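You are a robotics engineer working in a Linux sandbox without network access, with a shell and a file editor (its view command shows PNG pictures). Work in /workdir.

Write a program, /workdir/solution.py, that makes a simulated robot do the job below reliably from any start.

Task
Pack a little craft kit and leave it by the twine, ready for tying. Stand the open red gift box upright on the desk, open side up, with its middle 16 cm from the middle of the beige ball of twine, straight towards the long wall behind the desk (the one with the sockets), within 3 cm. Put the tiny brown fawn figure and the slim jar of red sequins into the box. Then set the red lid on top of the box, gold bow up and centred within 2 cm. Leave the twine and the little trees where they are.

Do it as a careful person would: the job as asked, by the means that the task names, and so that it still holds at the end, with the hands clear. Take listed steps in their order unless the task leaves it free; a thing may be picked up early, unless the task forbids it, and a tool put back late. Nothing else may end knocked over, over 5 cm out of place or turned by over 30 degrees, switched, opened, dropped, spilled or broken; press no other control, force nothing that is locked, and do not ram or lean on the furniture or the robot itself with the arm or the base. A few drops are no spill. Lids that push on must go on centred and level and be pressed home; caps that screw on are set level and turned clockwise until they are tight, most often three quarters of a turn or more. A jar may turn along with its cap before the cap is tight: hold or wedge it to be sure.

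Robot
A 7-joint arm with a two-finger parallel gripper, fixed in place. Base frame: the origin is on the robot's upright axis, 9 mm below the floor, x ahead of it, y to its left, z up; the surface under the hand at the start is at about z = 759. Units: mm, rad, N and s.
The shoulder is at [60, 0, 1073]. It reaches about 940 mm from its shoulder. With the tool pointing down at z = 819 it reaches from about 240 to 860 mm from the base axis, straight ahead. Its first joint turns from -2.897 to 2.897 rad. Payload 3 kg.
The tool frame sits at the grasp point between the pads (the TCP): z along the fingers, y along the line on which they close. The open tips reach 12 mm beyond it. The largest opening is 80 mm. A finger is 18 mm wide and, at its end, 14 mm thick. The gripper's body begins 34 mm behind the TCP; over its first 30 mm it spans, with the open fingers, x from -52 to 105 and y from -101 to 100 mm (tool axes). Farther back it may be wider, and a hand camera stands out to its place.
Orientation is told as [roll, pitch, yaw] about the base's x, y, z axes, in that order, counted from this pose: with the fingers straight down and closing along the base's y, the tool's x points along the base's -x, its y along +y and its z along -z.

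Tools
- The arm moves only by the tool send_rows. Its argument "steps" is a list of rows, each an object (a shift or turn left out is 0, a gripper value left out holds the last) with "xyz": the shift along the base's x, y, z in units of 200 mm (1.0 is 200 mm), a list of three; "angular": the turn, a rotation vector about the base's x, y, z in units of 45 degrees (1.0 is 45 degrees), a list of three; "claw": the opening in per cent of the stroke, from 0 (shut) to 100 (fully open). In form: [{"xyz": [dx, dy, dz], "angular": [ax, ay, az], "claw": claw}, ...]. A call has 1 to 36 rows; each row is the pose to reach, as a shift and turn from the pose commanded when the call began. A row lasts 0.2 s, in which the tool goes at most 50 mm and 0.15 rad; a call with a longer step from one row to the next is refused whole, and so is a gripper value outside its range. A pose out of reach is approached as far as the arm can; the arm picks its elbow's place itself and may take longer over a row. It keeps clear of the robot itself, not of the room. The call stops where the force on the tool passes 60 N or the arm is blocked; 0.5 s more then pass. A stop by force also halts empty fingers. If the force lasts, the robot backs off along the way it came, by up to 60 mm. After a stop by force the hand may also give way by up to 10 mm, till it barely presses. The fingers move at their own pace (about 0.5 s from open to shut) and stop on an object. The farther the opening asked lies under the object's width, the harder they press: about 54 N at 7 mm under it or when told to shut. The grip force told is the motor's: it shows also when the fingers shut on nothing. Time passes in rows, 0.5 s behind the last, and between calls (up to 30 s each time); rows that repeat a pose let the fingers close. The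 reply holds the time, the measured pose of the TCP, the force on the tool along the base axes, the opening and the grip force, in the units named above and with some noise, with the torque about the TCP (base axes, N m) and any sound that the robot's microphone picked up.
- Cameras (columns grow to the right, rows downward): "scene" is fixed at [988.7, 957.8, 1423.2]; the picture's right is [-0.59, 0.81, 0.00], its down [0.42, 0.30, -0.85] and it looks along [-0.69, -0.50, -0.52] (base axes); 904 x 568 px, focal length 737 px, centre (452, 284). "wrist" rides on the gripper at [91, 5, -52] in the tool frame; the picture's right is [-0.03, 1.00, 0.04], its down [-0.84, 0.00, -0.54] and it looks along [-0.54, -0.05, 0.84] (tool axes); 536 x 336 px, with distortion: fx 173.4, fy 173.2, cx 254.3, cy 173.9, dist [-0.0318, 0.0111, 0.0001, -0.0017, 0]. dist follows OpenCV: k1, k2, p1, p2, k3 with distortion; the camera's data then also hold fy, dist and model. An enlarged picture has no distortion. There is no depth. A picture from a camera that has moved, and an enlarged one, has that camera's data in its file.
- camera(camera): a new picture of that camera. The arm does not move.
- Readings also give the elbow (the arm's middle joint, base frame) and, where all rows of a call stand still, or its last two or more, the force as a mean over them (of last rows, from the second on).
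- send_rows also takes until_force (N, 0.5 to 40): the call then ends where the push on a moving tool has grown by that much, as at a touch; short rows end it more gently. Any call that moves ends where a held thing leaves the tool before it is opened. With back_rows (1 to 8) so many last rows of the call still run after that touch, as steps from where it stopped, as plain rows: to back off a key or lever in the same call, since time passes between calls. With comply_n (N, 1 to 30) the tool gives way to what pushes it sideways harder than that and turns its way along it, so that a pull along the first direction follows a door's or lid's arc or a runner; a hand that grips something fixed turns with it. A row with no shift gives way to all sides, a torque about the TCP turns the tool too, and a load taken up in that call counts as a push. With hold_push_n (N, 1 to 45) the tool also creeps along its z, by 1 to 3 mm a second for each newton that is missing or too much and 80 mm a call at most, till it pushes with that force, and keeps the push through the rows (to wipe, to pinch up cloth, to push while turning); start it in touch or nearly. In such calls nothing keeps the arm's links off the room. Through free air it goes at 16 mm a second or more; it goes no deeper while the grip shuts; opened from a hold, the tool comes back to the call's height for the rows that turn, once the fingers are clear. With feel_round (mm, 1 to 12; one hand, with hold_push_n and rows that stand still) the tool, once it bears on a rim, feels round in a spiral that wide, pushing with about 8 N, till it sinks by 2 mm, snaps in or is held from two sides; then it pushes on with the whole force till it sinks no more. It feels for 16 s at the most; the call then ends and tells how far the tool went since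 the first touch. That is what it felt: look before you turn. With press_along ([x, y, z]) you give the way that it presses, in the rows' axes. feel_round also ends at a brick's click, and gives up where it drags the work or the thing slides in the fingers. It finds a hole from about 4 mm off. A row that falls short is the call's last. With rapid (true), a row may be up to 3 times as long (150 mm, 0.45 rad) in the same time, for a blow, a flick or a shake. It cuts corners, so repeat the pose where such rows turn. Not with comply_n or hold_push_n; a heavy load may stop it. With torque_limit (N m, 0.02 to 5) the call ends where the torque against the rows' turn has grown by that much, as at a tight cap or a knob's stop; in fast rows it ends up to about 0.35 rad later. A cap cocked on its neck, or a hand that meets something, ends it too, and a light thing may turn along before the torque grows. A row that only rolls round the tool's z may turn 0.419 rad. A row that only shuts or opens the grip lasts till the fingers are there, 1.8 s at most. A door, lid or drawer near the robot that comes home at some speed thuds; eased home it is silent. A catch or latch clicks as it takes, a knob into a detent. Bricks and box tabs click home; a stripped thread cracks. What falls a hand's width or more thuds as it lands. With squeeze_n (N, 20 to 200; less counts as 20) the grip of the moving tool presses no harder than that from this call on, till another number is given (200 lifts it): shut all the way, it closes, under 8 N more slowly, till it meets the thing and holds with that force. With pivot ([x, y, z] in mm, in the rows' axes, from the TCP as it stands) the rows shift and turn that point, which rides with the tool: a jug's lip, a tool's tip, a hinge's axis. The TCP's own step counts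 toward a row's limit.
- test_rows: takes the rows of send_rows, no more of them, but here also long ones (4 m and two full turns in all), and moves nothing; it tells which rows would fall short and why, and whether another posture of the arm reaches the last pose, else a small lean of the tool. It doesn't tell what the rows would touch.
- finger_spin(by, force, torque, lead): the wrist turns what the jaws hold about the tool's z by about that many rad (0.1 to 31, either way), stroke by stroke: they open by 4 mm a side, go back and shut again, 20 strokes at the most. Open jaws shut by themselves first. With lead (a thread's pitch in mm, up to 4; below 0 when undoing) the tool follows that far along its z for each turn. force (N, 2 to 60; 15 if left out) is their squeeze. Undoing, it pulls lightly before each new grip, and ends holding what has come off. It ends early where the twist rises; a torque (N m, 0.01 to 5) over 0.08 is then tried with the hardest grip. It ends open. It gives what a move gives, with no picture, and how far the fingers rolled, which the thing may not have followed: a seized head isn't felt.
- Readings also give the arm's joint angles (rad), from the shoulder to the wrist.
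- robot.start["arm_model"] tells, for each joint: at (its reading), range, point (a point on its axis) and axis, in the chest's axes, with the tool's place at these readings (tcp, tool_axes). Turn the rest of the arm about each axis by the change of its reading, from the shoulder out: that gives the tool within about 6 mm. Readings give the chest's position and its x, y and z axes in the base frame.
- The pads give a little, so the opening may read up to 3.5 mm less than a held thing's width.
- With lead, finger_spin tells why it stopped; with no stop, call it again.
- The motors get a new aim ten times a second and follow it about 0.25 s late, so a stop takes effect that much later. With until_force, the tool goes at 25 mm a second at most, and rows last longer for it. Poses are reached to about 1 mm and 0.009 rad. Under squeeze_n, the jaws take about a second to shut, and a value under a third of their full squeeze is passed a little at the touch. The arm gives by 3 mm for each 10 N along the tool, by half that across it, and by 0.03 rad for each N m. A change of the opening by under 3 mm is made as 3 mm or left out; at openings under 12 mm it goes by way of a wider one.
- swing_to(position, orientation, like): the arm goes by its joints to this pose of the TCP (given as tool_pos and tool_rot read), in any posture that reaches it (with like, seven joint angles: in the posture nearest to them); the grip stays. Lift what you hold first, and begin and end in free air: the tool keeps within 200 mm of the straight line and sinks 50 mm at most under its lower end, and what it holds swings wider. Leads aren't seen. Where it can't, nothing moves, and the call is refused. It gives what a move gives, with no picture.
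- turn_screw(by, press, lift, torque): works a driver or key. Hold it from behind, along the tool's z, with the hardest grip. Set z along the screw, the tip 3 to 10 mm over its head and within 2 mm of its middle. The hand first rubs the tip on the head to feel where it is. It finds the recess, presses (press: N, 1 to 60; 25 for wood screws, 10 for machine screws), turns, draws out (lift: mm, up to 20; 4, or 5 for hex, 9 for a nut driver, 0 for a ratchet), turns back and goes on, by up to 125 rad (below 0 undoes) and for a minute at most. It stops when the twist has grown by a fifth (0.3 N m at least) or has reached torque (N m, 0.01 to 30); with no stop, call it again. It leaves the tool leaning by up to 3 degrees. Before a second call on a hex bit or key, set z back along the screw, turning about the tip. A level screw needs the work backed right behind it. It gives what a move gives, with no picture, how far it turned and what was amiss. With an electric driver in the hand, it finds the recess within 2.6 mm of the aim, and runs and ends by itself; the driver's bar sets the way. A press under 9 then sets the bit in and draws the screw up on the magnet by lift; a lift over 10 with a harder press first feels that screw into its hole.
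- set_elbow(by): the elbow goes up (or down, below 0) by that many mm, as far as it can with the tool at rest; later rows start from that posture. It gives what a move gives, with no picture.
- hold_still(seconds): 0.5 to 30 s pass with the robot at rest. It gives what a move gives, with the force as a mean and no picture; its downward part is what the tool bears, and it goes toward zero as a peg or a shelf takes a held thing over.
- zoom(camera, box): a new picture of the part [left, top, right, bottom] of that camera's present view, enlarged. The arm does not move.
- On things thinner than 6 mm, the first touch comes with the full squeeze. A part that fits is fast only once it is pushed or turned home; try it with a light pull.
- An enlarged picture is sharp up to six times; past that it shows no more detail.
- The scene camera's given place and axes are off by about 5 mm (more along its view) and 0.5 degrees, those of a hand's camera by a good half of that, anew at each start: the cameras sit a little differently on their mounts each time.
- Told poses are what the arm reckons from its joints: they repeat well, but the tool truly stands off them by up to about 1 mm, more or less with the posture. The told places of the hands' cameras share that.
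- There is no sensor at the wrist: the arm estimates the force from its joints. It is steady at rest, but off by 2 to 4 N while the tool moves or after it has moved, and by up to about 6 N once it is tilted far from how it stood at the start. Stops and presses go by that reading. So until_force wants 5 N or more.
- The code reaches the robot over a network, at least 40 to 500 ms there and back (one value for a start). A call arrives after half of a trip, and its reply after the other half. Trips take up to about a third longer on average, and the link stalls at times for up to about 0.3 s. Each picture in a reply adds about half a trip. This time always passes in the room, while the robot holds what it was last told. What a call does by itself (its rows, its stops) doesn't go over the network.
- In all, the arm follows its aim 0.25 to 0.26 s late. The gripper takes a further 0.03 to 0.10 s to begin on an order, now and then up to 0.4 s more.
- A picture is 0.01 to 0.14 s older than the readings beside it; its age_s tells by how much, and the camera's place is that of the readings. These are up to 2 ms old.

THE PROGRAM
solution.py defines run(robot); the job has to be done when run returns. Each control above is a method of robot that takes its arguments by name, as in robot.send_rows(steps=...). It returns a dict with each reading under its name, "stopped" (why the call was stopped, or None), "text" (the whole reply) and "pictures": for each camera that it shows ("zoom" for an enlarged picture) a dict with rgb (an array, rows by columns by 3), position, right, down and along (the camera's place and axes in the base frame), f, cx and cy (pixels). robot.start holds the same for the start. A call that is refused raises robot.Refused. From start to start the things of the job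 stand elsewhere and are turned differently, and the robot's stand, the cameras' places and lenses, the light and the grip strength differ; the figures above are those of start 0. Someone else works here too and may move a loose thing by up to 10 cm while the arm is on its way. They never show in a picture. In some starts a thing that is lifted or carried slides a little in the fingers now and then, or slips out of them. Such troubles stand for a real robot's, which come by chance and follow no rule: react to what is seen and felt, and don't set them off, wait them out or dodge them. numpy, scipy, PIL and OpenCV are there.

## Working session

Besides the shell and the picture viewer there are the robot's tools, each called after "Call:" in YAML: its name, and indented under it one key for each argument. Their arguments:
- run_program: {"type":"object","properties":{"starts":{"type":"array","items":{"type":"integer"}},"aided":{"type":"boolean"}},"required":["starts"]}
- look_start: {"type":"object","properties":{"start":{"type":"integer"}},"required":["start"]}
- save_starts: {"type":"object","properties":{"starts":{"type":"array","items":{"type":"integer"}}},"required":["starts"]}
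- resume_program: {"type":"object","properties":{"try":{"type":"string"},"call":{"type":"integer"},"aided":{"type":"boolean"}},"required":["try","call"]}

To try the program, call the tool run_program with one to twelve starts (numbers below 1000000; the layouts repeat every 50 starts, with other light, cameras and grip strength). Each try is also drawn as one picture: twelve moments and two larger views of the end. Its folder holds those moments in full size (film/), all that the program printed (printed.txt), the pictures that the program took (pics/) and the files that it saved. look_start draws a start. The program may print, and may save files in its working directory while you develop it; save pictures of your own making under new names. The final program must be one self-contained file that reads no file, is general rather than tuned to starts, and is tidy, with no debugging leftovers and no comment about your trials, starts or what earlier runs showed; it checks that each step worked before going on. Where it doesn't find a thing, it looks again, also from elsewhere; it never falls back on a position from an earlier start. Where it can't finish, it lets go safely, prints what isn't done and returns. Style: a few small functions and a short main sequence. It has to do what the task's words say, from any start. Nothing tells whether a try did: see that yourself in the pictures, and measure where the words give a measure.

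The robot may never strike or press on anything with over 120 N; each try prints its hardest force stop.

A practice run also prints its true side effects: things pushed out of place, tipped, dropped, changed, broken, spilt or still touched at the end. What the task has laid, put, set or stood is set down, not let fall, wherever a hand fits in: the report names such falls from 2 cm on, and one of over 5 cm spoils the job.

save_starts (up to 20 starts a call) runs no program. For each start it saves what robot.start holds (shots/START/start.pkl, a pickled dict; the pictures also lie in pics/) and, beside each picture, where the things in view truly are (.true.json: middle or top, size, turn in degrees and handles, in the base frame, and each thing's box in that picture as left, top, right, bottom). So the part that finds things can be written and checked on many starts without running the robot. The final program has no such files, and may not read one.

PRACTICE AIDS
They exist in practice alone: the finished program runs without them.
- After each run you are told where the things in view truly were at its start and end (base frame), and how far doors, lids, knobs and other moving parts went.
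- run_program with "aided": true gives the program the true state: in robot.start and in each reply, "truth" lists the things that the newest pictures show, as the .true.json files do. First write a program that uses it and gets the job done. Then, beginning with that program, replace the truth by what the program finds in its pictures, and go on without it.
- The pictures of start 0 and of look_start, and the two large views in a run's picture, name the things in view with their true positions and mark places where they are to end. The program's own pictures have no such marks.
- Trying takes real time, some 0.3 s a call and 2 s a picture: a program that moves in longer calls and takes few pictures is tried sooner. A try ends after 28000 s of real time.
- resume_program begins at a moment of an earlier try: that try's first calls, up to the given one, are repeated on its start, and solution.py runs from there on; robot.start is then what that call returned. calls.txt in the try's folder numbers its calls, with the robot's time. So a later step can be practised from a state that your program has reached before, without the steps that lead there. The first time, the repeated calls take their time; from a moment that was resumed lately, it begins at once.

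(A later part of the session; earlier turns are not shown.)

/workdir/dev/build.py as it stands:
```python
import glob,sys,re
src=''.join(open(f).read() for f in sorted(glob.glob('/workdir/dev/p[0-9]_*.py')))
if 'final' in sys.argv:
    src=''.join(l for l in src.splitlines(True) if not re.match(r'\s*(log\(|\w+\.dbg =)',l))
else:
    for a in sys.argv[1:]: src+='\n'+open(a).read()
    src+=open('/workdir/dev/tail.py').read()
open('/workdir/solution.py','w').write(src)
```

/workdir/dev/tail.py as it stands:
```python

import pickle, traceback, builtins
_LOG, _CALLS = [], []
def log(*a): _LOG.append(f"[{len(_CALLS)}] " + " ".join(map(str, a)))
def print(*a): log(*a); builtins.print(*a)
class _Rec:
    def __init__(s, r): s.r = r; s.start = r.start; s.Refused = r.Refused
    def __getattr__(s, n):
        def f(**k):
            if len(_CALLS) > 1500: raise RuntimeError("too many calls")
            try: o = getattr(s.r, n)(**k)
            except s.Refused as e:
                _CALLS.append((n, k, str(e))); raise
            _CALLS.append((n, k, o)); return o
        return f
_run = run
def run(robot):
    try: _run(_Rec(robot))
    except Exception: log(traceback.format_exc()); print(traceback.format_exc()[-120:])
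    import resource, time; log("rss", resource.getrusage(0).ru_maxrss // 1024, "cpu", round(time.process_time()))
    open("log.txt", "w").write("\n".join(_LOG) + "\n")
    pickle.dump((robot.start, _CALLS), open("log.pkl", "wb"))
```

```bash
cd /workdir/dev && wc -l p*.py tail.py build.py && cat p1_view.py p2_find.py
```

```text
  279 p1_view.py
  164 p2_find.py
   32 p3_small.py
  243 p4_plan.py
   94 p5_arm.py
  450 p6_job.py
   11 pics.py
   59 plan0.py
   22 tail.py
    8 build.py
 1362 total
"""Packs the craft kit: gift box beside the twine, jar and fawn into it, lid on top.

Lengths are in mm and angles in rad; places are in the robot's base frame.
"""
import itertools
from collections import namedtuple

import cv2
import numpy as np
from scipy import ndimage, optimize
from scipy.spatial.transform import Rotation

UP = np.array([0.0, 0.0, 1.0])
FINGERS_DOWN = np.diag([-1.0, 1.0, -1.0])
SHOULDER = np.array([60.0, 0.0, 1073.0])
QUARTER = np.pi / 2

BOX_HALF, BOX_HEIGHT, BOX_FLOOR = 64.0, 97.0, 4.0    # nominal sizes, where the fits begin
LID_HALF, LID_HEIGHT, LID_ROUNDING = 69.5, 29.5, 1.2

JAR_WIDTH, JAR_OPENING = 29.0, 46.0
FAWN_LENGTH, FAWN_WIDTH, FAWN_OPENING = 21.0, 6.0, 34.0
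GRIP_WIDTHS = {"box": (1.2, 8), "jar": (22, 34), "fawn": (1.5, 29), "lid": (12, 23)}
BOW_TURN = 0.11
CELL, WALL_GAP = 2.5, 7.0
ROUGH_DESK_Z = 759.0
TWINE_TO_BOX = 160.0
TRIES, STROKES = 8, 5

Square = namedtuple("Square", "top yaw half")
Lid = namedtuple("Lid", "top yaw tilt")    # yaw: across the flat ribbon; tilt: a level rotation vector
Small = namedtuple("Small", "middle yaw length width")    # its part to be gripped, seen from above
Grasp = namedtuple("Grasp", "place axes opening gap load")    # load: a block round the thing, in the tool frame


class Setback(Exception):
    """A thing was not found or a step did not work: look again and retry."""


# ---------------------------------------------------------------- geometry

def unit(v):
    return v / np.maximum(np.linalg.norm(v, axis=-1, keepdims=True), 1e-9)


def turn(rotvec):
    return Rotation.from_rotvec(rotvec).as_matrix()


def heading(yaw):
    return np.stack([np.cos(yaw), np.sin(yaw), np.zeros_like(yaw)], -1)


def yaw_of(v):
    return np.arctan2(v[..., 1], v[..., 0])


def azimuth(place):
    return yaw_of(place - SHOULDER)


def wrap(angle, period=2 * np.pi):
    return (angle + period / 2) % period - period / 2


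def apart(a, b):
    """Level distance between places."""
    return np.linalg.norm((a - b)[..., :2], axis=-1)


def at_height(point, z):
    return np.array([point[0], point[1], z])


def in_range(place, near, far):
    """The place, shifted towards or away from the shoulder till its level distance lies in a range."""
    distance = apart(place, SHOULDER)
    return place + (np.clip(distance, near, far) - distance) * heading(azimuth(place))


def grid(centre, half, step, yaw=0.0):
    """A level square of points; the first index runs along yaw, the second to its left."""
    ticks = np.arange(-half, half + step / 2, step)
    return centre + ticks[:, None, None] * heading(yaw) + ticks[:, None] * heading(yaw + QUARTER)


def ramp(value, none, full):
    return np.clip((value - none) / (full - none), 0, 1)


def peak(scores):
    return np.unravel_index(np.argmax(scores), scores.shape)


def strongest(found):
    return max(found, key=lambda pair: pair[0])


def search(merit, middle, spread, limit):
    """The parameters of highest merit: random draws, of which the best are refined."""
    random = np.random.default_rng(0)
    low, high = np.subtract(middle, limit), np.add(middle, limit)
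    choices = random.normal(middle, np.divide(limit, 2), (4000, len(middle))).clip(low, high)
    best = choices[np.argsort(-np.concatenate([merit(batch) for batch in np.split(choices, 20)]))[:24]]
    for scale in np.geomspace(1, 0.08, 14):
        near = random.normal(best, np.multiply(spread, scale), (30, *best.shape)).clip(low, high)
        choices = np.concatenate([best[None], near])
        best = choices[np.argmax([merit(batch) for batch in choices], 0), np.arange(24)]
    return best[[merit(best).argmax()]]


# ---------------------------------------------------------------- pictures

class View:
    """An undistorted picture with its camera and the colour measures that the finders use."""

    def __init__(self, picture):
        self.rgb = np.ascontiguousarray(picture["rgb"])
        self.f, self.centre = picture["f"], np.array([picture["cx"], picture["cy"]]) - 0.5
        self.eye = self.told_eye = np.array(picture["position"], float)
        self.axes = self.told_axes = np.array([picture[name] for name in ("right", "down", "along")])
        self.open = np.ones(self.rgb.shape[:2], bool)

    def correct(self, mount):
        """Applies the shift and turn by which the camera sits off its told place."""
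        self.eye = self.told_eye + mount[:3] @ self.told_axes
        self.axes = turn(mount[3:]) @ self.told_axes

    def hide(self, corners):
        """Marks the pixels that a convex part of the hand covers."""
        cover = np.zeros(self.open.shape, np.uint8)
        cv2.fillConvexPoly(cover, cv2.convexHull(self.pixel(corners).astype(np.int32)), 1)
        self.open &= cv2.dilate(cover, np.ones((7, 7))) == 0

    def pixel(self, points):
        local = (points - self.eye) @ self.axes.T
        return self.centre + self.f * local[..., :2] / np.maximum(local[..., 2:], 1)

    def ray(self, pixels):
        flat = (np.asarray(pixels) - self.centre) / self.f
        return unit(flat @ self.axes[:2] + self.axes[2])

    def sample(self, image, points, outside=0.0):
        """The image's values at a 2-D array of points."""
        pixels = self.pixel(points).astype(np.float32)
        return cv2.remap(np.asarray(image, np.float32), pixels, None, cv2.INTER_LINEAR, borderValue=outside)

    def channels(self):
        return cv2.split(cv2.GaussianBlur(self.rgb.astype(np.float32), (0, 0), 0.8))

    @property
    def light(self):
        return sum(self.channels()) + 30

    @property
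    def red(self):
        r, g, b = self.channels()
        return (r - 2 * g + b) / (r + g + b + 30)

    @property
    def warm(self):
        r, g, b = self.channels()
        return (r - b) / (r + g + b + 30)

    @property
    def rust(self):
        r, g, _ = self.channels()
        return (r - g) / (r + g + 20)

    def texture(self):
        spread = cv2.morphologyEx(np.log(cv2.merge(self.channels()) + 20), cv2.MORPH_GRADIENT, np.ones((3, 3))).max(-1)
        return cv2.blur(spread, (3, 3))

    def plain(self):
        """Pixels of bare desk or wall: neither dark nor red nor textured."""
        shade = cv2.erode(self.channels()[0], np.ones((3, 3)))
        return (shade > 0.33 * np.percentile(shade, 75)) & (self.red < 0.1) & (self.texture() < 0.16) & self.open

    def tint(self):
        """How much redder and how much yellower than the desk's wood the pixels are, as log ratios."""
        r, g, b = np.log(np.array(self.channels()) + 8)
        wood = self.open & (r - b > 0.25) & (r > g) & (g - b > 0.5 * (r - g))
        return [ratio - np.median(ratio[wood] if wood.any() else ratio) for ratio in (r - g, g - b)]

    def tawny(self):
        """Votes from 0 to 1 for the orange-brown pixels that are no part of something large and red."""
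        redder, yellower = self.tint()
        _, labels, boxes, _ = cv2.connectedComponentsWithStats(cv2.dilate(np.uint8(redder > 0.13), np.ones((5, 5))))
        small = (labels == 0) | (boxes[:, 2:4].max(1) < 0.2 * self.f)[labels]
        muted = (cv2.dilate(redder, np.ones((7, 7))) < 0.65) & (yellower - redder < 0.4)
        return ramp(redder, 0.06, 0.16) * ramp(yellower, -0.2, -0.08) * ramp(redder + yellower, 0.06, 0.2) * small * muted

    def crimson(self):
        return ramp(self.red, 0.04, 0.1) * (self.tint()[0] > 0)

    def gold(self):
        redder, yellower = self.tint()
        return (yellower > 0.22) & (np.abs(redder) < 0.12)

    def sequins(self):
        """Votes for speckled crimson with no gold near it, which the little parcels have."""
        return self.crimson() * (self.texture() > 0.12) * ~ndimage.maximum_filter(self.gold(), int(0.12 * self.f))


def blend(views, images, points, least=1):
    """Mean of the images at the points, over the views that see them (counted as `least` at least)."""
    total = sum(view.sample(image * view.open, points) for view, image in zip(views, images))
    return total / np.maximum(sum(view.sample(view.open, points) for view in views), least)


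def matched_rays(views):
    """Features seen in two views: the views' indices and the two rays of each."""
    sift = cv2.SIFT_create(contrastThreshold=0.02)
    found = [sift.detectAndCompute(view.rgb, view.open.astype(np.uint8)) for view in views]
    pairs, rays = [], []
    for i, j in itertools.combinations(range(len(views)), 2):
        if np.linalg.norm(views[i].eye - views[j].eye) < 40 or min(len(found[k][0]) for k in (i, j)) < 2:
            continue
        for best, second in cv2.BFMatcher().knnMatch(found[i][1], found[j][1], k=2):
            if best.distance < 0.75 * second.distance:
                pairs.append((i, j))
                rays.append([views[k].ray(np.array(found[k][0][n].pt) - 0.25)
                             for k, n in ((i, best.queryIdx), (j, best.trainIdx))])
    if len(pairs) < 50:
        raise Setback("too little to see on the desk")
    return np.array(pairs), np.array(rays)


def find_mount(views):
    """The hand camera's mounting error: the one that lets matched rays meet."""
    pairs, rays = matched_rays(views)
    eyes = np.array([view.told_eye for view in views])[pairs]
    axes = np.array([view.axes for view in views])[pairs]
    local = np.einsum("nkij,nkj->nki", axes, rays)
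    usual = np.array([3, 3, 5, 0.005, 0.005, 0.005])

    def misses(mount):
        start = eyes + mount[:3] @ axes
        way = np.einsum("nki,nkij->nkj", local @ turn(mount[3:]), axes)
        return np.sum(unit(np.cross(way[:, 0], way[:, 1])) * (start[:, 0] - start[:, 1]), 1)

    sound = np.abs(misses(np.zeros(6))) < 20
    fit = optimize.least_squares(lambda x: np.r_[misses(x * usual)[sound], x], np.zeros(6),
                                 loss="cauchy", f_scale=1.5)
    return fit.x * usual


def edge_rays(view, image, points, normals, reach):
    """Near each point of an outline, the ray to where the image falls off most steeply outward, and that fall."""
    offsets = np.linspace(-reach, reach, 41)
    probes = points + offsets[:, None, None, None] * normals
    profiles = view.sample(np.where(view.open, image, np.nan), probes.reshape(41, -1, 3), np.nan)
    profiles = ndimage.gaussian_filter(profiles.reshape(probes.shape[:3]), (1, 0, 1), truncate=2)
    falls = profiles[:-8] - profiles[8:]
    return points + offsets[falls.argmax(0) + 4, None] * normals - view.eye, falls.max(0)


def fit_outline(views, images, outline, guess, spread, least_fall, reaches=(20, 8, 4)):
    """Tunes an outline's parameters until it lies on the images' edges.

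    outline(parameters, eye) gives its points and their outward normals, side by side.
    Returns the parameters and whether each side, as far as it is in sight, lies on an edge.
    """
    def misses(parameters, edges):
        found = []
        for view, (rays, falls) in zip(views, edges):
            points, normals = outline(parameters, view.eye)
            hits = view.eye + rays * (points - view.eye)[..., 2:] / rays[..., 2:]
            found.append(np.where(falls > least_fall, np.sum((hits - points) * normals, -1), 50))
        return np.array(found)

    best = np.array(guess, float)
    for reach in reaches:
        edges = [edge_rays(view, image, *outline(best, view.eye), reach) for view, image in zip(views, images)]
        best = optimize.least_squares(lambda p: np.r_[misses(p, edges).ravel() * 6 / reach, (p - guess) / spread],
                                      best, x_scale=spread, loss="cauchy", max_nfev=40).x
    on_edge = (np.abs(misses(best, edges)) < reaches[-1] / 2).any(0).sum(1)
    in_sight = np.isfinite([falls for _, falls in edges]).any(0).sum(1)
    return best, on_edge.sum() > 30 and (on_edge + 5 > 0.55 * in_sight).all()


# ---------------------------------------------------------------- finding things

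class Desk:
    """The desk top. Its frame starts at the near corner by the wall: along the wall, off it, up."""

    def __init__(self, views, inside):
        tan = [view.warm * view.light for view in views]
        tan = [np.clip(image / np.percentile(image, 85), 0, 1.2) for image in tan]
        (self.yaw, self.z, near, right, left), fits = fit_outline(
            views, tan, self.outline, self.rough_edges(views, tan, inside), [0.05, 12, 30, 30, 30], 0.1, (40, 20, 10))
        if not fits:
            raise Setback("the desk's edges were not found")
        along, leftward = heading(self.yaw), heading(self.yaw + QUARTER)
        beyond = [grid((near + 200) * along + side * leftward + self.z * UP, 60, 10) for side in (left + 90, right - 90)]
        pale = [blend(views, [np.log(view.light) - 10 * view.warm for view in views], points).mean() for points in beyond]
        self.to_wall, side = (leftward, left) if pale[0] > pale[1] else (-leftward, right)
        self.depth = left - right
        self.corner = near * along + side * leftward + self.z * UP
        self.axes = np.array([along, -self.to_wall, UP])

    @staticmethod
    def rough_edges(views, tan, inside):
        """The strongest straight edge this side of a place on the desk, and the two that run away from it."""
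        points = grid(inside, 1100, 6)
        plan = np.ma.masked_invalid([view.sample(np.where(view.open, image, np.nan), points, np.nan)
                                     for view, image in zip(views, tan)]).mean(0).filled(np.nan)
        slope = np.nan_to_num(np.stack(np.gradient(plan), -1))

        def edge(yaw, region):
            inward = heading(yaw)
            cells = ((inside - points[region]) @ inward / 6).astype(int).clip(0)
            rise = ndimage.uniform_filter1d(np.bincount(cells, slope[region] @ inward[:2])[1:], 3)
            return rise.max(), yaw, inside @ inward - 6 * (rise.argmax() + 1.5)

        _, yaw, near = max(edge(azimuth(inside) + off, apart(points, inside) < 1000) for off in np.arange(-0.9, 0.9, 0.02))
        strip = np.abs(points @ heading(yaw) - near - 225) < 225
        return [yaw, inside[2], near, edge(yaw + QUARTER, strip)[2], -edge(yaw - QUARTER, strip)[2]]

    @staticmethod
    def outline(parameters, eye):
        yaw, z, near, right, left = parameters
        along, leftward = heading(yaw), heading(yaw + QUARTER)
        share = np.linspace(0.03, 0.97, 50)[:, None]
        sides = [near * along + (right + share * (left - right)) * leftward]
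        sides += [(near + 450 * share) * along + side * leftward for side in (right, left)]
        return np.array(sides) + z * UP, np.array([-along, -leftward, leftward])[:, None]

    def place(self, along, off_wall, height=0.0):
        return self.corner + np.array([along, off_wall, height]) @ self.axes

    def local(self, points):
        return (points - self.corner) @ self.axes.T

    def holds(self, points):
        local = self.local(points)
        return (local[..., 0] > 0) & (local[..., 1] > 0) & (local[..., 1] < self.depth)


def spot_square(views, images, desk, height, half, band):
    """The square at this height over the desk across whose four sides the images fall off most, with that fall."""
    step, found = 3, []
    side, reach = int(2 * half / step) - 4, round(half / step)
    points = grid(desk.place(300, desk.depth / 2, height), 500, step)
    plan = blend(views, images, points)
    for yaw in np.arange(0, QUARTER, 0.05):
        turned = grid(points.mean((0, 1)), 500, step, yaw)
        image = ndimage.map_coordinates(plan, np.moveaxis((turned - points[0, 0])[..., :2] / step, -1, 0), order=1)
        drops = []
        for axis, sign in itertools.product((0, 1), (1, -1)):
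            strip = ndimage.uniform_filter(image, np.roll([band, side], axis))
            inner, outer = (np.roll(strip, sign * (reach + k * (band // 2 + 1)), axis) for k in (-1, 1))
            drops.append(inner - outer)
        score = (np.min(drops, 0) + np.mean(drops, 0) / 2) * desk.holds(turned)
        found.append((score.max(), Square(turned[peak(score)], yaw, half)))
    return strongest(found)


def square_outline(parameters, eye):
    x, y, z, yaw, half = parameters
    normals = heading(yaw + QUARTER * np.arange(4))[:, None]
    share = np.linspace(-0.85, 0.85, 30)[:, None]
    return [x, y, z] + half * (normals + share * np.cross(UP, normals)), normals


def lid_outline(parameters, eye):
    """The lid's silhouette: the lower edge of the sides that face the eye, else the upper one."""
    points, normals = square_outline(parameters, eye)
    facing = np.sum((eye - points) * normals, -1, keepdims=True) > 0
    return points - np.where(facing, LID_HEIGHT * UP, LID_ROUNDING * (UP + normals / 2)), normals


def fit_square(views, images, outline, guess):
    """The square near the guess whose outline lies on the images' edges, if there is one."""
    (x, y, z, yaw, half), fits = fit_outline(views, images, outline, [*guess.top, guess.yaw, guess.half],
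                                             [15, 15, 5, 0.2, 3], 0.04)
    if fits and abs(half - guess.half) < 6 and abs(z - guess.top[2]) < 12:
        return Square(np.array([x, y, z]), yaw, half)
    return None


def spot_box(views, desk):
    return spot_square(views, [-view.warm for view in views], desk, BOX_HEIGHT, BOX_HALF, 3)[1]


def fit_box(views, guess):
    """The inner edge of the box's rim, where the pale lining ends."""
    box = fit_square(views, [-view.rust.clip(0, 0.3) for view in views], square_outline, guess)
    if box is None:
        raise Setback("the open box was not found")
    return box


def spot_lid(views, desk):
    red = [view.red.clip(0, 0.25) for view in views]
    return strongest(spot_square(views, red, desk, height, LID_HALF + 3, 5) for height in (15, 55, 95))[1]


def fit_lid(views, guess):
    """The lid's top, level or not: a red square on which the ribbon and the bow make a cross."""
    points = grid(np.zeros(3), 62, 4).reshape(-1, 3)
    bow = (np.abs(points[:, 0]) < 48) & (np.abs(points[:, 1]) < 22)
    cross = (np.abs(points[:, 0]) < 8) | bow & (np.abs(points[:, 1]) < 12)
    points[bow] = points[bow] @ turn(-BOW_TURN * UP) + np.outer(np.abs(points[bow, 0]) > 16, 13 * UP)
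    weights = np.where(cross, -1 / cross.sum(), 1 / np.sum(~cross))
    red = [cv2.GaussianBlur(ramp(view.red, 0.02, 0.18), (0, 0), 3) for view in views]

    def merit(choices):
        axes = turn(choices[:, 4:] @ np.eye(2, 3)) @ turn(np.outer(choices[:, 3], UP))
        return blend(views, red, choices[:, None, :3] + points @ axes.transpose(0, 2, 1)) @ weights

    best = search(merit, [*guess.top, 0, 0, 0], [10, 10, 10, 0.2, 0.15, 0.15], [60, 60, 50, 4, 1, 1])
    best = search(merit, best[0], [2, 2, 3, 0.03, 0.06, 0.06], [8, 8, 16, 0.15, 0.4, 0.4])
    log("lidfit %.2f" % merit(best)[0], best[0].round(2).tolist())
    if merit(best)[0] < 0.6:
        raise Setback("the lid was not found")
    return Lid(best[0, :3], best[0, 3], np.r_[best[0, 4:], 0])


def lies_level(lid, height):
    return abs(lid.top[2] - height) < 9 and np.linalg.norm(lid.tilt) < 0.15


def fit_held_lid(view, taken):
    """The lid in the hand as the view shows it or, where glare hides its edges, as it was taken."""
    return fit_square([view], [view.red.clip(0, 0.45)], lid_outline, taken) or taken


def spot_twine(views, desk, centre, half, step):
    """The top of the ball of twine: a small dark hole with a light ring round it in every view."""
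    ring = np.round(13 / step * heading(np.arange(12) * np.pi / 6)[:, :2]).astype(int)
    lights = [np.where(view.open, np.log(view.light), np.nan) for view in views]
    levels = np.array([grid(at_height(centre, desk.z + height), half, step) for height in np.arange(60, 84, 1.5 * step)])
    scores = []
    for points in levels:
        plans = [cv2.GaussianBlur(view.sample(light, points, np.nan), (0, 0), 2 / step) for view, light in zip(views, lights)]
        holes = np.array([np.min([np.roll(plan, shift, (0, 1)) for shift in ring], 0) - plan for plan in plans])
        mean = np.nansum(np.tanh(1.2 * holes), 0) / np.maximum(np.isfinite(holes).sum(0), min(len(views), 3))
        scores.append(mean * desk.holds(points))
    spot_twine.dbg = np.max(scores), np.max(np.array(scores) * (apart(levels, levels[peak(np.array(scores))]) > 20))
    if np.max(scores) < 0.2:
        raise Setback("the twine was not found")
    return levels[peak(np.array(scores))]
```

```bash
cd /workdir/dev && cat p3_small.py p4_plan.py
```

```text
def best_bar(plan, weight, points, length, width):
    """The round-ended bar that stands out most in a plan: its contrast and the bar."""
    step = apart(points[0, 0], points[0, 1])
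    offsets = grid(np.zeros(3), step * np.ceil((length / 2 + 8) / step), step, yaw_of(points[1, 0] - points[0, 0]))
    found = []
    for yaw in np.arange(0, np.pi, 0.1 if length > width else 4):
        beyond = np.maximum(np.abs(offsets @ heading(yaw)) - (length - width) / 2, 0)
        outside = np.hypot(beyond, offsets @ heading(yaw + QUARTER)) - width / 2
        bar, ring = np.clip(0.5 - outside / step, 0, 1), np.clip(3.5 - np.abs(outside - 4), 0, 1)
        score = cv2.filter2D(plan, -1, bar / bar.sum() - ring / ring.sum()) * weight
        found.append((score.max(), Small(points[peak(score)], yaw, length, width)))
    return strongest(found)


def spot_fawn(views, floor, allowed):
    """The fawn's body, lying, standing or on top of something: a short tawny bar."""
    tawny = [view.tawny() for view in views]
    return strongest(best_bar(blend(views, tawny, points, 2), allowed, points, FAWN_LENGTH, FAWN_WIDTH)
                     for points in (floor + height * UP for height in (4, 15, 25)))


def spot_jar(views, floor, allowed):
    """The standing jar's cap, a grey disc over a column of crimson, or the lying jar, a bar of speckled crimson."""
    crimson = [view.crimson() for view in views]
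    step, cap, axis = apart(floor[0, 0], floor[0, 1]), floor + 75 * UP, floor + JAR_WIDTH / 2 * UP
    column = np.min([ndimage.gaussian_filter(blend(views, crimson, floor + height * UP), 6 / step) for height in (12, 40)], 0)
    grey = blend(views, [ramp(np.abs(view.warm), 0.105, 0.035) for view in views], cap)
    sequins = blend(views, [view.sequins() for view in views], axis, 2)
    return strongest([best_bar(grey, ramp(column, 0, 0.3) * allowed, cap, JAR_WIDTH, JAR_WIDTH),
                      best_bar(sequins, allowed, axis, 60, 26)])


# ---------------------------------------------------------------- planning a grasp

def hand_axes(yaw, lean=(0.0, 0.0, 0.0)):
    """The tool's axes with the fingers down, turned by yaw and leant along a level vector by its length."""
    return turn(np.cross(lean, UP)) @ turn(np.multiply.outer(yaw, UP)) @ FINGERS_DOWN


def handy_yaw(yaw, place, period):
    """Of the yaws that differ by the period, the one that suits the wrist best at a place."""
    easy = azimuth(place) + 0.6
    return easy + wrap(yaw - easy, period)


def hand_blocks(opening):
    """The hand as blocks in the tool frame, each with its 2 x 2 x 2 corners."""
    def block(front, back, ys):
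        return np.array([[[(x, y, z) for y in ys] for x, z in edge] for edge in (front, back)], float)

    def slab(half, z, back_half, back_z, ys):
        return block([(-half, z), (half, z)], [(-back_half, back_z), (back_half, back_z)], ys)

    finger = [(9, 12, 9, -6, (0, 15)), (9, -6, 10, -14, (6, 20)), (10, -14, 10.5, -34, (8, 26))]
    fingers = [slab(*size, side * (opening / 2 + np.array(ys))) for *size, ys in finger for side in (1, -1)]
    body = [slab(18, -34, 19, -39, (-96, 96)), slab(19, -39, 27, -105, (-102, 102))]
    bracket = block([(-53, -45), (-30, -45)], [(-53, -82), (-30, -82)], (-16, 16))
    stalk = block([(28, -90), (82, -68)], [(32, -100), (86, -78)], (-5, 5))
    camera = block([(77, -63), (97, -50)], [(90, -83), (110, -70)], (-12, 12))
    return fingers + body + [bracket, stalk, camera, slab(40, -110, 40, -148, (-90, -20))]


def hand_balls(opening, *loads):
    """The surface of the hand and of blocks that it holds, as rows of x, y, z and radius."""
    balls = [[0, 0, z, 45] for z in range(-130, -240, -25)]
    for corners in [*hand_blocks(opening), *loads]:
        lengths = [np.linalg.norm(np.diff(corners, axis=axis), axis=-1).max() for axis in range(3)]
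        points = ndimage.zoom(corners, [*(np.ceil(np.divide(lengths, 11)) + 1) / 2, 1], order=1, mode="nearest")
        points[1:-1, 1:-1, 1:-1] = np.nan
        balls += [[*point, 0] for point in points[np.isfinite(points[..., 0])]]
    return np.array(balls, np.float32)


def wrist_of(place, axes):
    """The wrist joint's place and axis for tool poses."""
    along = axes[..., 2]
    flange = place - 207 * along
    axis = unit(np.cross(along, SHOULDER - flange))
    return flange + 88 * np.cross(axis, along), axis


def posture(place, axes):
    """The joint angles, roughly, that give tool poses with the elbow up, and the span from shoulder to wrist."""
    wrist, axis = wrist_of(place, axes)
    span, way = np.linalg.norm(wrist - SHOULDER, axis=-1), unit(wrist - SHOULDER)
    upper, fore = (np.arccos(np.clip((link ** 2 + span ** 2 - other ** 2) / (2 * link * span), -1, 1)) + crank
                   for link, other, crank in ((327, 393, 0.255), (393, 327, 0.212)))
    bend = np.arccos(np.sum(axes[..., 2] * way, -1)) - fore
    twist = np.arctan2(np.sum(axis * axes[..., 0], -1), np.sum(axis * axes[..., 1], -1))
    twist = wrap(twist + np.pi / 4) - np.pi / 4
    return [yaw_of(way), np.arccos(way[..., 2]) - upper, 0.0, upper + fore, 0.0, bend, twist], span


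def overreach(place, axes, twist_range=2.65):
    """By how much tool poses lie beyond the ranges of the elbow, the wrist and the last joint."""
    (*_, bend, twist), span = posture(place, axes)
    excess = [span - 717, 260 - span, 100 * (-0.4 - bend), 100 * (np.abs(twist + np.pi / 4) - twist_range)]
    return np.maximum(excess, 0).sum(0)


def carve_heights(views, desk, floor):
    """How high things stand on a grid of the desk: up to where a view sees past them onto a bare surface."""
    plain = [view.plain().astype(np.float32) for view in views]
    heights, overhang = np.zeros(floor.shape[:2]), np.ones(floor.shape[:2], bool)
    for height in np.arange(CELL, 140, CELL):
        filled = sum(view.sample(image, floor + height * UP) for view, image in zip(views, plain)) < 0.5
        heights[filled & ((height < 30) | (heights > height - 1.5 * CELL))] = height
        overhang &= filled | (height < 100)
    heights = ndimage.grey_closing(heights, 3)
    heights[ndimage.binary_opening(overhang, iterations=8)] = np.inf
    return np.where(desk.holds(floor + 6 * desk.to_wall), heights, 0)


class Room:
    """Distances to the wall and to what stands on a grid of the desk."""

    def __init__(self, desk, floor, heights):
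        self.desk, self.origin = desk, floor[0, 0]
        solid = np.arange(0, 160, CELL) < heights[..., None]
        self.field = CELL * (ndimage.distance_transform_edt(~solid) - ndimage.distance_transform_edt(solid))

    def distance(self, points):
        cells = np.rint((points - self.origin) / CELL).astype(int)
        nearest = cells.clip(0, np.array(self.field.shape) - 1)
        things = self.field[tuple(np.moveaxis(nearest, -1, 0))] + CELL * np.abs(cells - nearest)[..., :2].max(-1)
        return np.minimum(things, (self.desk.corner - points) @ self.desk.to_wall + WALL_GAP)

    def clearance(self, place, axes, balls):
        """The least gap round the hand and wrist for each pose. The finger tips may come near the desk."""
        points = place[:, None] + balls[:, :3] @ axes.transpose(0, 2, 1)
        over_desk = (points[..., 2] - self.desk.z) * np.where(balls[:, 2] > -10, 8, 1)
        hand = np.minimum(self.distance(points), over_desk) - balls[:, 3]
        wrist, axis = wrist_of(place, axes)
        hub = np.min([self.distance(wrist + along * axis) for along in (-10, 40, 85)], 0) - 55
        return np.minimum(hand.min(1), hub)


def plan_grasp(room, thing, opening, roll_cost):
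    """The pose in reach that grips the thing squarely and deeply, with room round the hand.

    A tall thing is taken by its top, so that it reaches the box's floor.
    """
    balls, height = hand_balls(opening), thing.middle[2] - room.desk.z
    depth = 6 if height > 50 else max(13 - height, 1)

    def poses(choices):
        yaw, lean_x, lean_y, aside, beyond, along = choices.T
        axes = hand_axes(yaw, np.c_[lean_x, lean_y, 0 * yaw])
        held = thing.middle + np.outer(along, heading(thing.yaw))
        return held - np.einsum("nij,nj->ni", axes, np.c_[aside, 0 * yaw, beyond]), axes

    def merit(choices):
        place, axes = poses(choices)
        gap = room.clearance(place, axes, balls)
        off = np.einsum("ni,nij->nj", thing.middle - place, axes) - [0, 0, depth]
        askew = (axes[..., 1] @ heading(thing.yaw)) ** 2 * (thing.length - thing.width)
        return (np.minimum(gap, 4) + 0.4 * np.minimum(gap, 12) - 3 * overreach(place, axes) - 0.25 * askew
                - off ** 2 @ [0.06, 0.3, 0.06] * (1 + askew / 15) - roll_cost * axes[:, 2, 1] ** 2 - 8 * (1 + axes[:, 2, 2]))

    place, axes = poses(search(merit, [0, 0, 0, 0, 5, 0], [0.25, 0.15, 0.15, 3, 3, 3],
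                               [7, 0.9, 0.9, 6.5, 5.5, (thing.length - thing.width) / 2]))
    gap = room.clearance(place, axes, balls)[0] - 3 * overreach(place, axes)[0]
    log("grasp gap %.1f" % gap, "mid", ((thing.middle - place[0]) @ axes[0]).round(), "lean %.0f roll %.2f along %.2f" % (np.degrees(np.arccos(-axes[0, 2, 2])), axes[0, 2, 1], abs(axes[0, :, 1] @ heading(thing.yaw))))
    edges = [thing.length * heading(thing.yaw), thing.width * heading(thing.yaw + QUARTER), height * UP]
    corners = thing.middle + (np.moveaxis(np.indices((2, 2, 2)), 0, -1) - [0.5, 0.5, 1]) @ edges
    return Grasp(place[0], axes[0], opening, gap, (corners - place[0]) @ axes[0])


def plan_lift(room, grasp, towards):
    """Two places by which a gripped thing leaves the clutter, keeping as low as it can."""
    balls = hand_balls(grasp.opening, grasp.load)
    out = grasp.place + min(apart(towards, grasp.place) - 150, 250) * heading(yaw_of(towards - grasp.place)) + 130 * UP
    for lift in (25, 45, 70, 100):
        way = np.linspace(grasp.place + lift * UP, out, 40)
        if apart(towards, grasp.place) > 200 and room.clearance(way, np.array([grasp.axes] * 40), balls).min() > 4:
            log("lift", lift)
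            return way[[0, -1]]
    return [grasp.place + 135 * UP]


def plan_release(floor, heights, box, thing, grasp):
    """The pose that brings a gripped thing as far down into the box as the hand can go.

    A round thing stays upright and goes near a side, to leave room for the next.
    """
    upright = thing.length == thing.width
    balls, held = hand_balls(grasp.opening), (thing.middle - grasp.place) @ grasp.axes
    tops = floor[..., 2] + 3 + cv2.dilate(heights, cv2.getStructuringElement(cv2.MORPH_ELLIPSE, (5, 5)))

    def poses(choices):
        yaw, lean_x, lean_y, x, y = choices.T
        axes = turn(np.outer(yaw, UP)) @ grasp.axes if upright else hand_axes(yaw, np.c_[lean_x, lean_y, 0 * yaw])
        place = at_height(box.top, thing.middle[2] - 2) + np.c_[x, y, 0 * x] @ turn(-box.yaw * UP) - axes @ held
        points = place[:, None] + balls[:, :3] @ axes.transpose(0, 2, 1)
        cells = np.rint((points - floor[0, 0]) / CELL).astype(int).clip(0, len(floor) - 1)
        rise = np.max(tops[cells[..., 0], cells[..., 1]] + balls[:, 3] - points[..., 2], 1).clip(0)
        return place + np.outer(rise, UP), axes, rise

    def merit(choices):
        place, axes, rise = poses(choices)
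        aside = np.linalg.norm(choices[:, 3:], axis=1) * (0.2 if upright else -0.05)
        return aside - rise - 3 * overreach(place + 100 * UP, axes, 2.3) + axes[..., 0] @ grasp.axes[:, 0]

    play = box.half - 0.9 * thing.length
    place, axes, rise = poses(search(merit, np.zeros(5), [0.25, 0.1, 0.1, 10, 10], [7, 0.5, 0.5, play, play]))
    log("release rise", rise.round(1), "z", axes[0, :, 2].round(2), ((place[0] + axes[0] @ held - box.top) @ turn(box.yaw * UP)).round())
    return grasp._replace(place=place[0], axes=axes[0])


def roomy_spot(room, thing, opening):
    """A place, a short free way from the thing, where the hand would have room to take it."""
    balls = hand_balls(opening)

    def merit(choices):
        yaw, lean_x, lean_y, x, y = choices.T
        axes, shift = hand_axes(yaw, np.c_[lean_x, lean_y, 0 * yaw]), np.c_[x, y, 0 * x]
        place = (thing.middle + shift - 4 * axes[..., 2]) * [1, 1, 0] + (room.desk.z + 17) * UP
        way = room.distance(thing.middle + np.linspace(0.3, 1, 6)[:, None, None] * shift).min(0)
        return (np.minimum(room.clearance(place, axes, balls), 12) - 3 * overreach(place, axes)
                + np.minimum(way, 16) - 0.03 * np.hypot(x, y) - 0.07 * shift @ room.desk.to_wall - 8 * (1 + axes[:, 2, 2]))

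    best = search(merit, np.zeros(5), [0.25, 0.15, 0.15, 15, 15], [7, 0.9, 0.9, 110, 110])[0]
    log("roomy", room.desk.local(thing.middle + [*best[3:], 0]).round(), merit(best[None]).round(1) - 16)
    return thing.middle + [*best[3:], 0]


def plan_stroke(room, thing, goal, foot, up):
    """The first and last place and the axes of a stroke that pushes a thing towards a goal with the jar's foot.

    The middle of that foot and the jar's axis are given in the tool frame.
    """
    rim = foot + turn(np.outer(np.arange(0, 2 * np.pi, 0.2), up)) @ (JAR_WIDTH / 2 * unit(np.cross(up, [0, 1, 0])))
    shaft = [[*(foot + height * up), JAR_WIDTH / 2] for height in (15, 30, 45)]
    balls = np.vstack([hand_balls(JAR_WIDTH), np.c_[rim, np.zeros(len(rim))], shaft])

    def poses(choices):
        yaw, lean_x, lean_y, course, behind, length = choices.T
        axes, way = hand_axes(yaw, np.c_[lean_x, lean_y, 0 * yaw]), heading(course)
        rims = rim @ axes.transpose(0, 2, 1)
        place = (thing.middle - axes @ foot) * [1, 1, 0] + np.outer(room.desk.z + 1.5 - rims[..., 2].min(1), UP)
        front = rims[np.arange(len(rims)), np.einsum("nki,ni->nk", rims, way).argmax(1), 2] - rims[..., 2].min(1)
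        return place - behind[:, None] * way, place + (length[:, None] - 22) * way, axes, front

    def merit(choices):
        first, last, axes, front = poses(choices)
        pushed = thing.middle + choices[:, 5:] * heading(choices[:, 3])
        gap = np.min([room.clearance(first, axes, balls), room.clearance(last, axes, balls), room.distance(pushed) - 10], 0)
        merit.dbg = gap, overreach(first, axes), front
        return (2 * np.minimum(gap, 6) - 3 * overreach(first, axes) - 0.25 * apart(pushed, goal)
                - 1.5 * np.maximum(front, 1.5) + 20 * (axes @ up)[:, 2] + 0.4 * choices[:, 4])

    best = search(merit, [0, 0, 0, yaw_of(goal - thing.middle), 28, 40], [0.25, 0.15, 0.15, 0.25, 3, 10], [7, 1, 1, 1.4, 6, 20])
    first, last, axes, _ = poses(best)
    log("stroke", best[0].round(2), merit(best).round(1), np.round(merit.dbg, 1).ravel(), "tilt", np.degrees(np.arccos((axes @ up)[0, 2])).round(), "to", room.desk.local(thing.middle + best[0, 5] * heading(best[0, 3])).round())
    if room.clearance(first, axes, balls)[0] - 3 * overreach(first, axes)[0] < -1:
        raise Setback("there is no room to push the fawn")
    return first[0], last[0], axes[0]


def plan_lid(room, lid, box):
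    """The hand's axes for taking the lid by its knot, and the turn that squares it with the box, leaning only for reach."""
    balls, knot = hand_balls(40), lid.top + 14 * UP
    over_box = box.top + 70 * UP + 15 * heading(azimuth(box.top))
    plans = []
    for side, lean, quarters in itertools.product((0, np.pi), (0, 0.15, -0.15, 0.3, -0.3), range(4)):
        yaw, twist = lid.yaw + BOW_TURN + side, wrap(box.yaw - lid.yaw + quarters * QUARTER)
        axes = hand_axes(yaw, lean * heading(yaw))
        turned = turn(twist * UP) @ axes
        strain = overreach(np.array([knot, knot, over_box]), np.array([axes, turned, turned]), 2.3).sum()
        awkward = 20 * abs(lean) + abs(twist) + abs(wrap(yaw + twist - azimuth(box.top)))
        plans.append((min(room.clearance(knot[None], axes[None], balls)[0], 15) - 3 * strain - awkward, (axes, twist)))
    log("lid plan %.1f" % strongest(plans)[0], strongest(plans)[1][0][:, 2].round(2), round(strongest(plans)[1][1], 2))
    return strongest(plans)[1]
```

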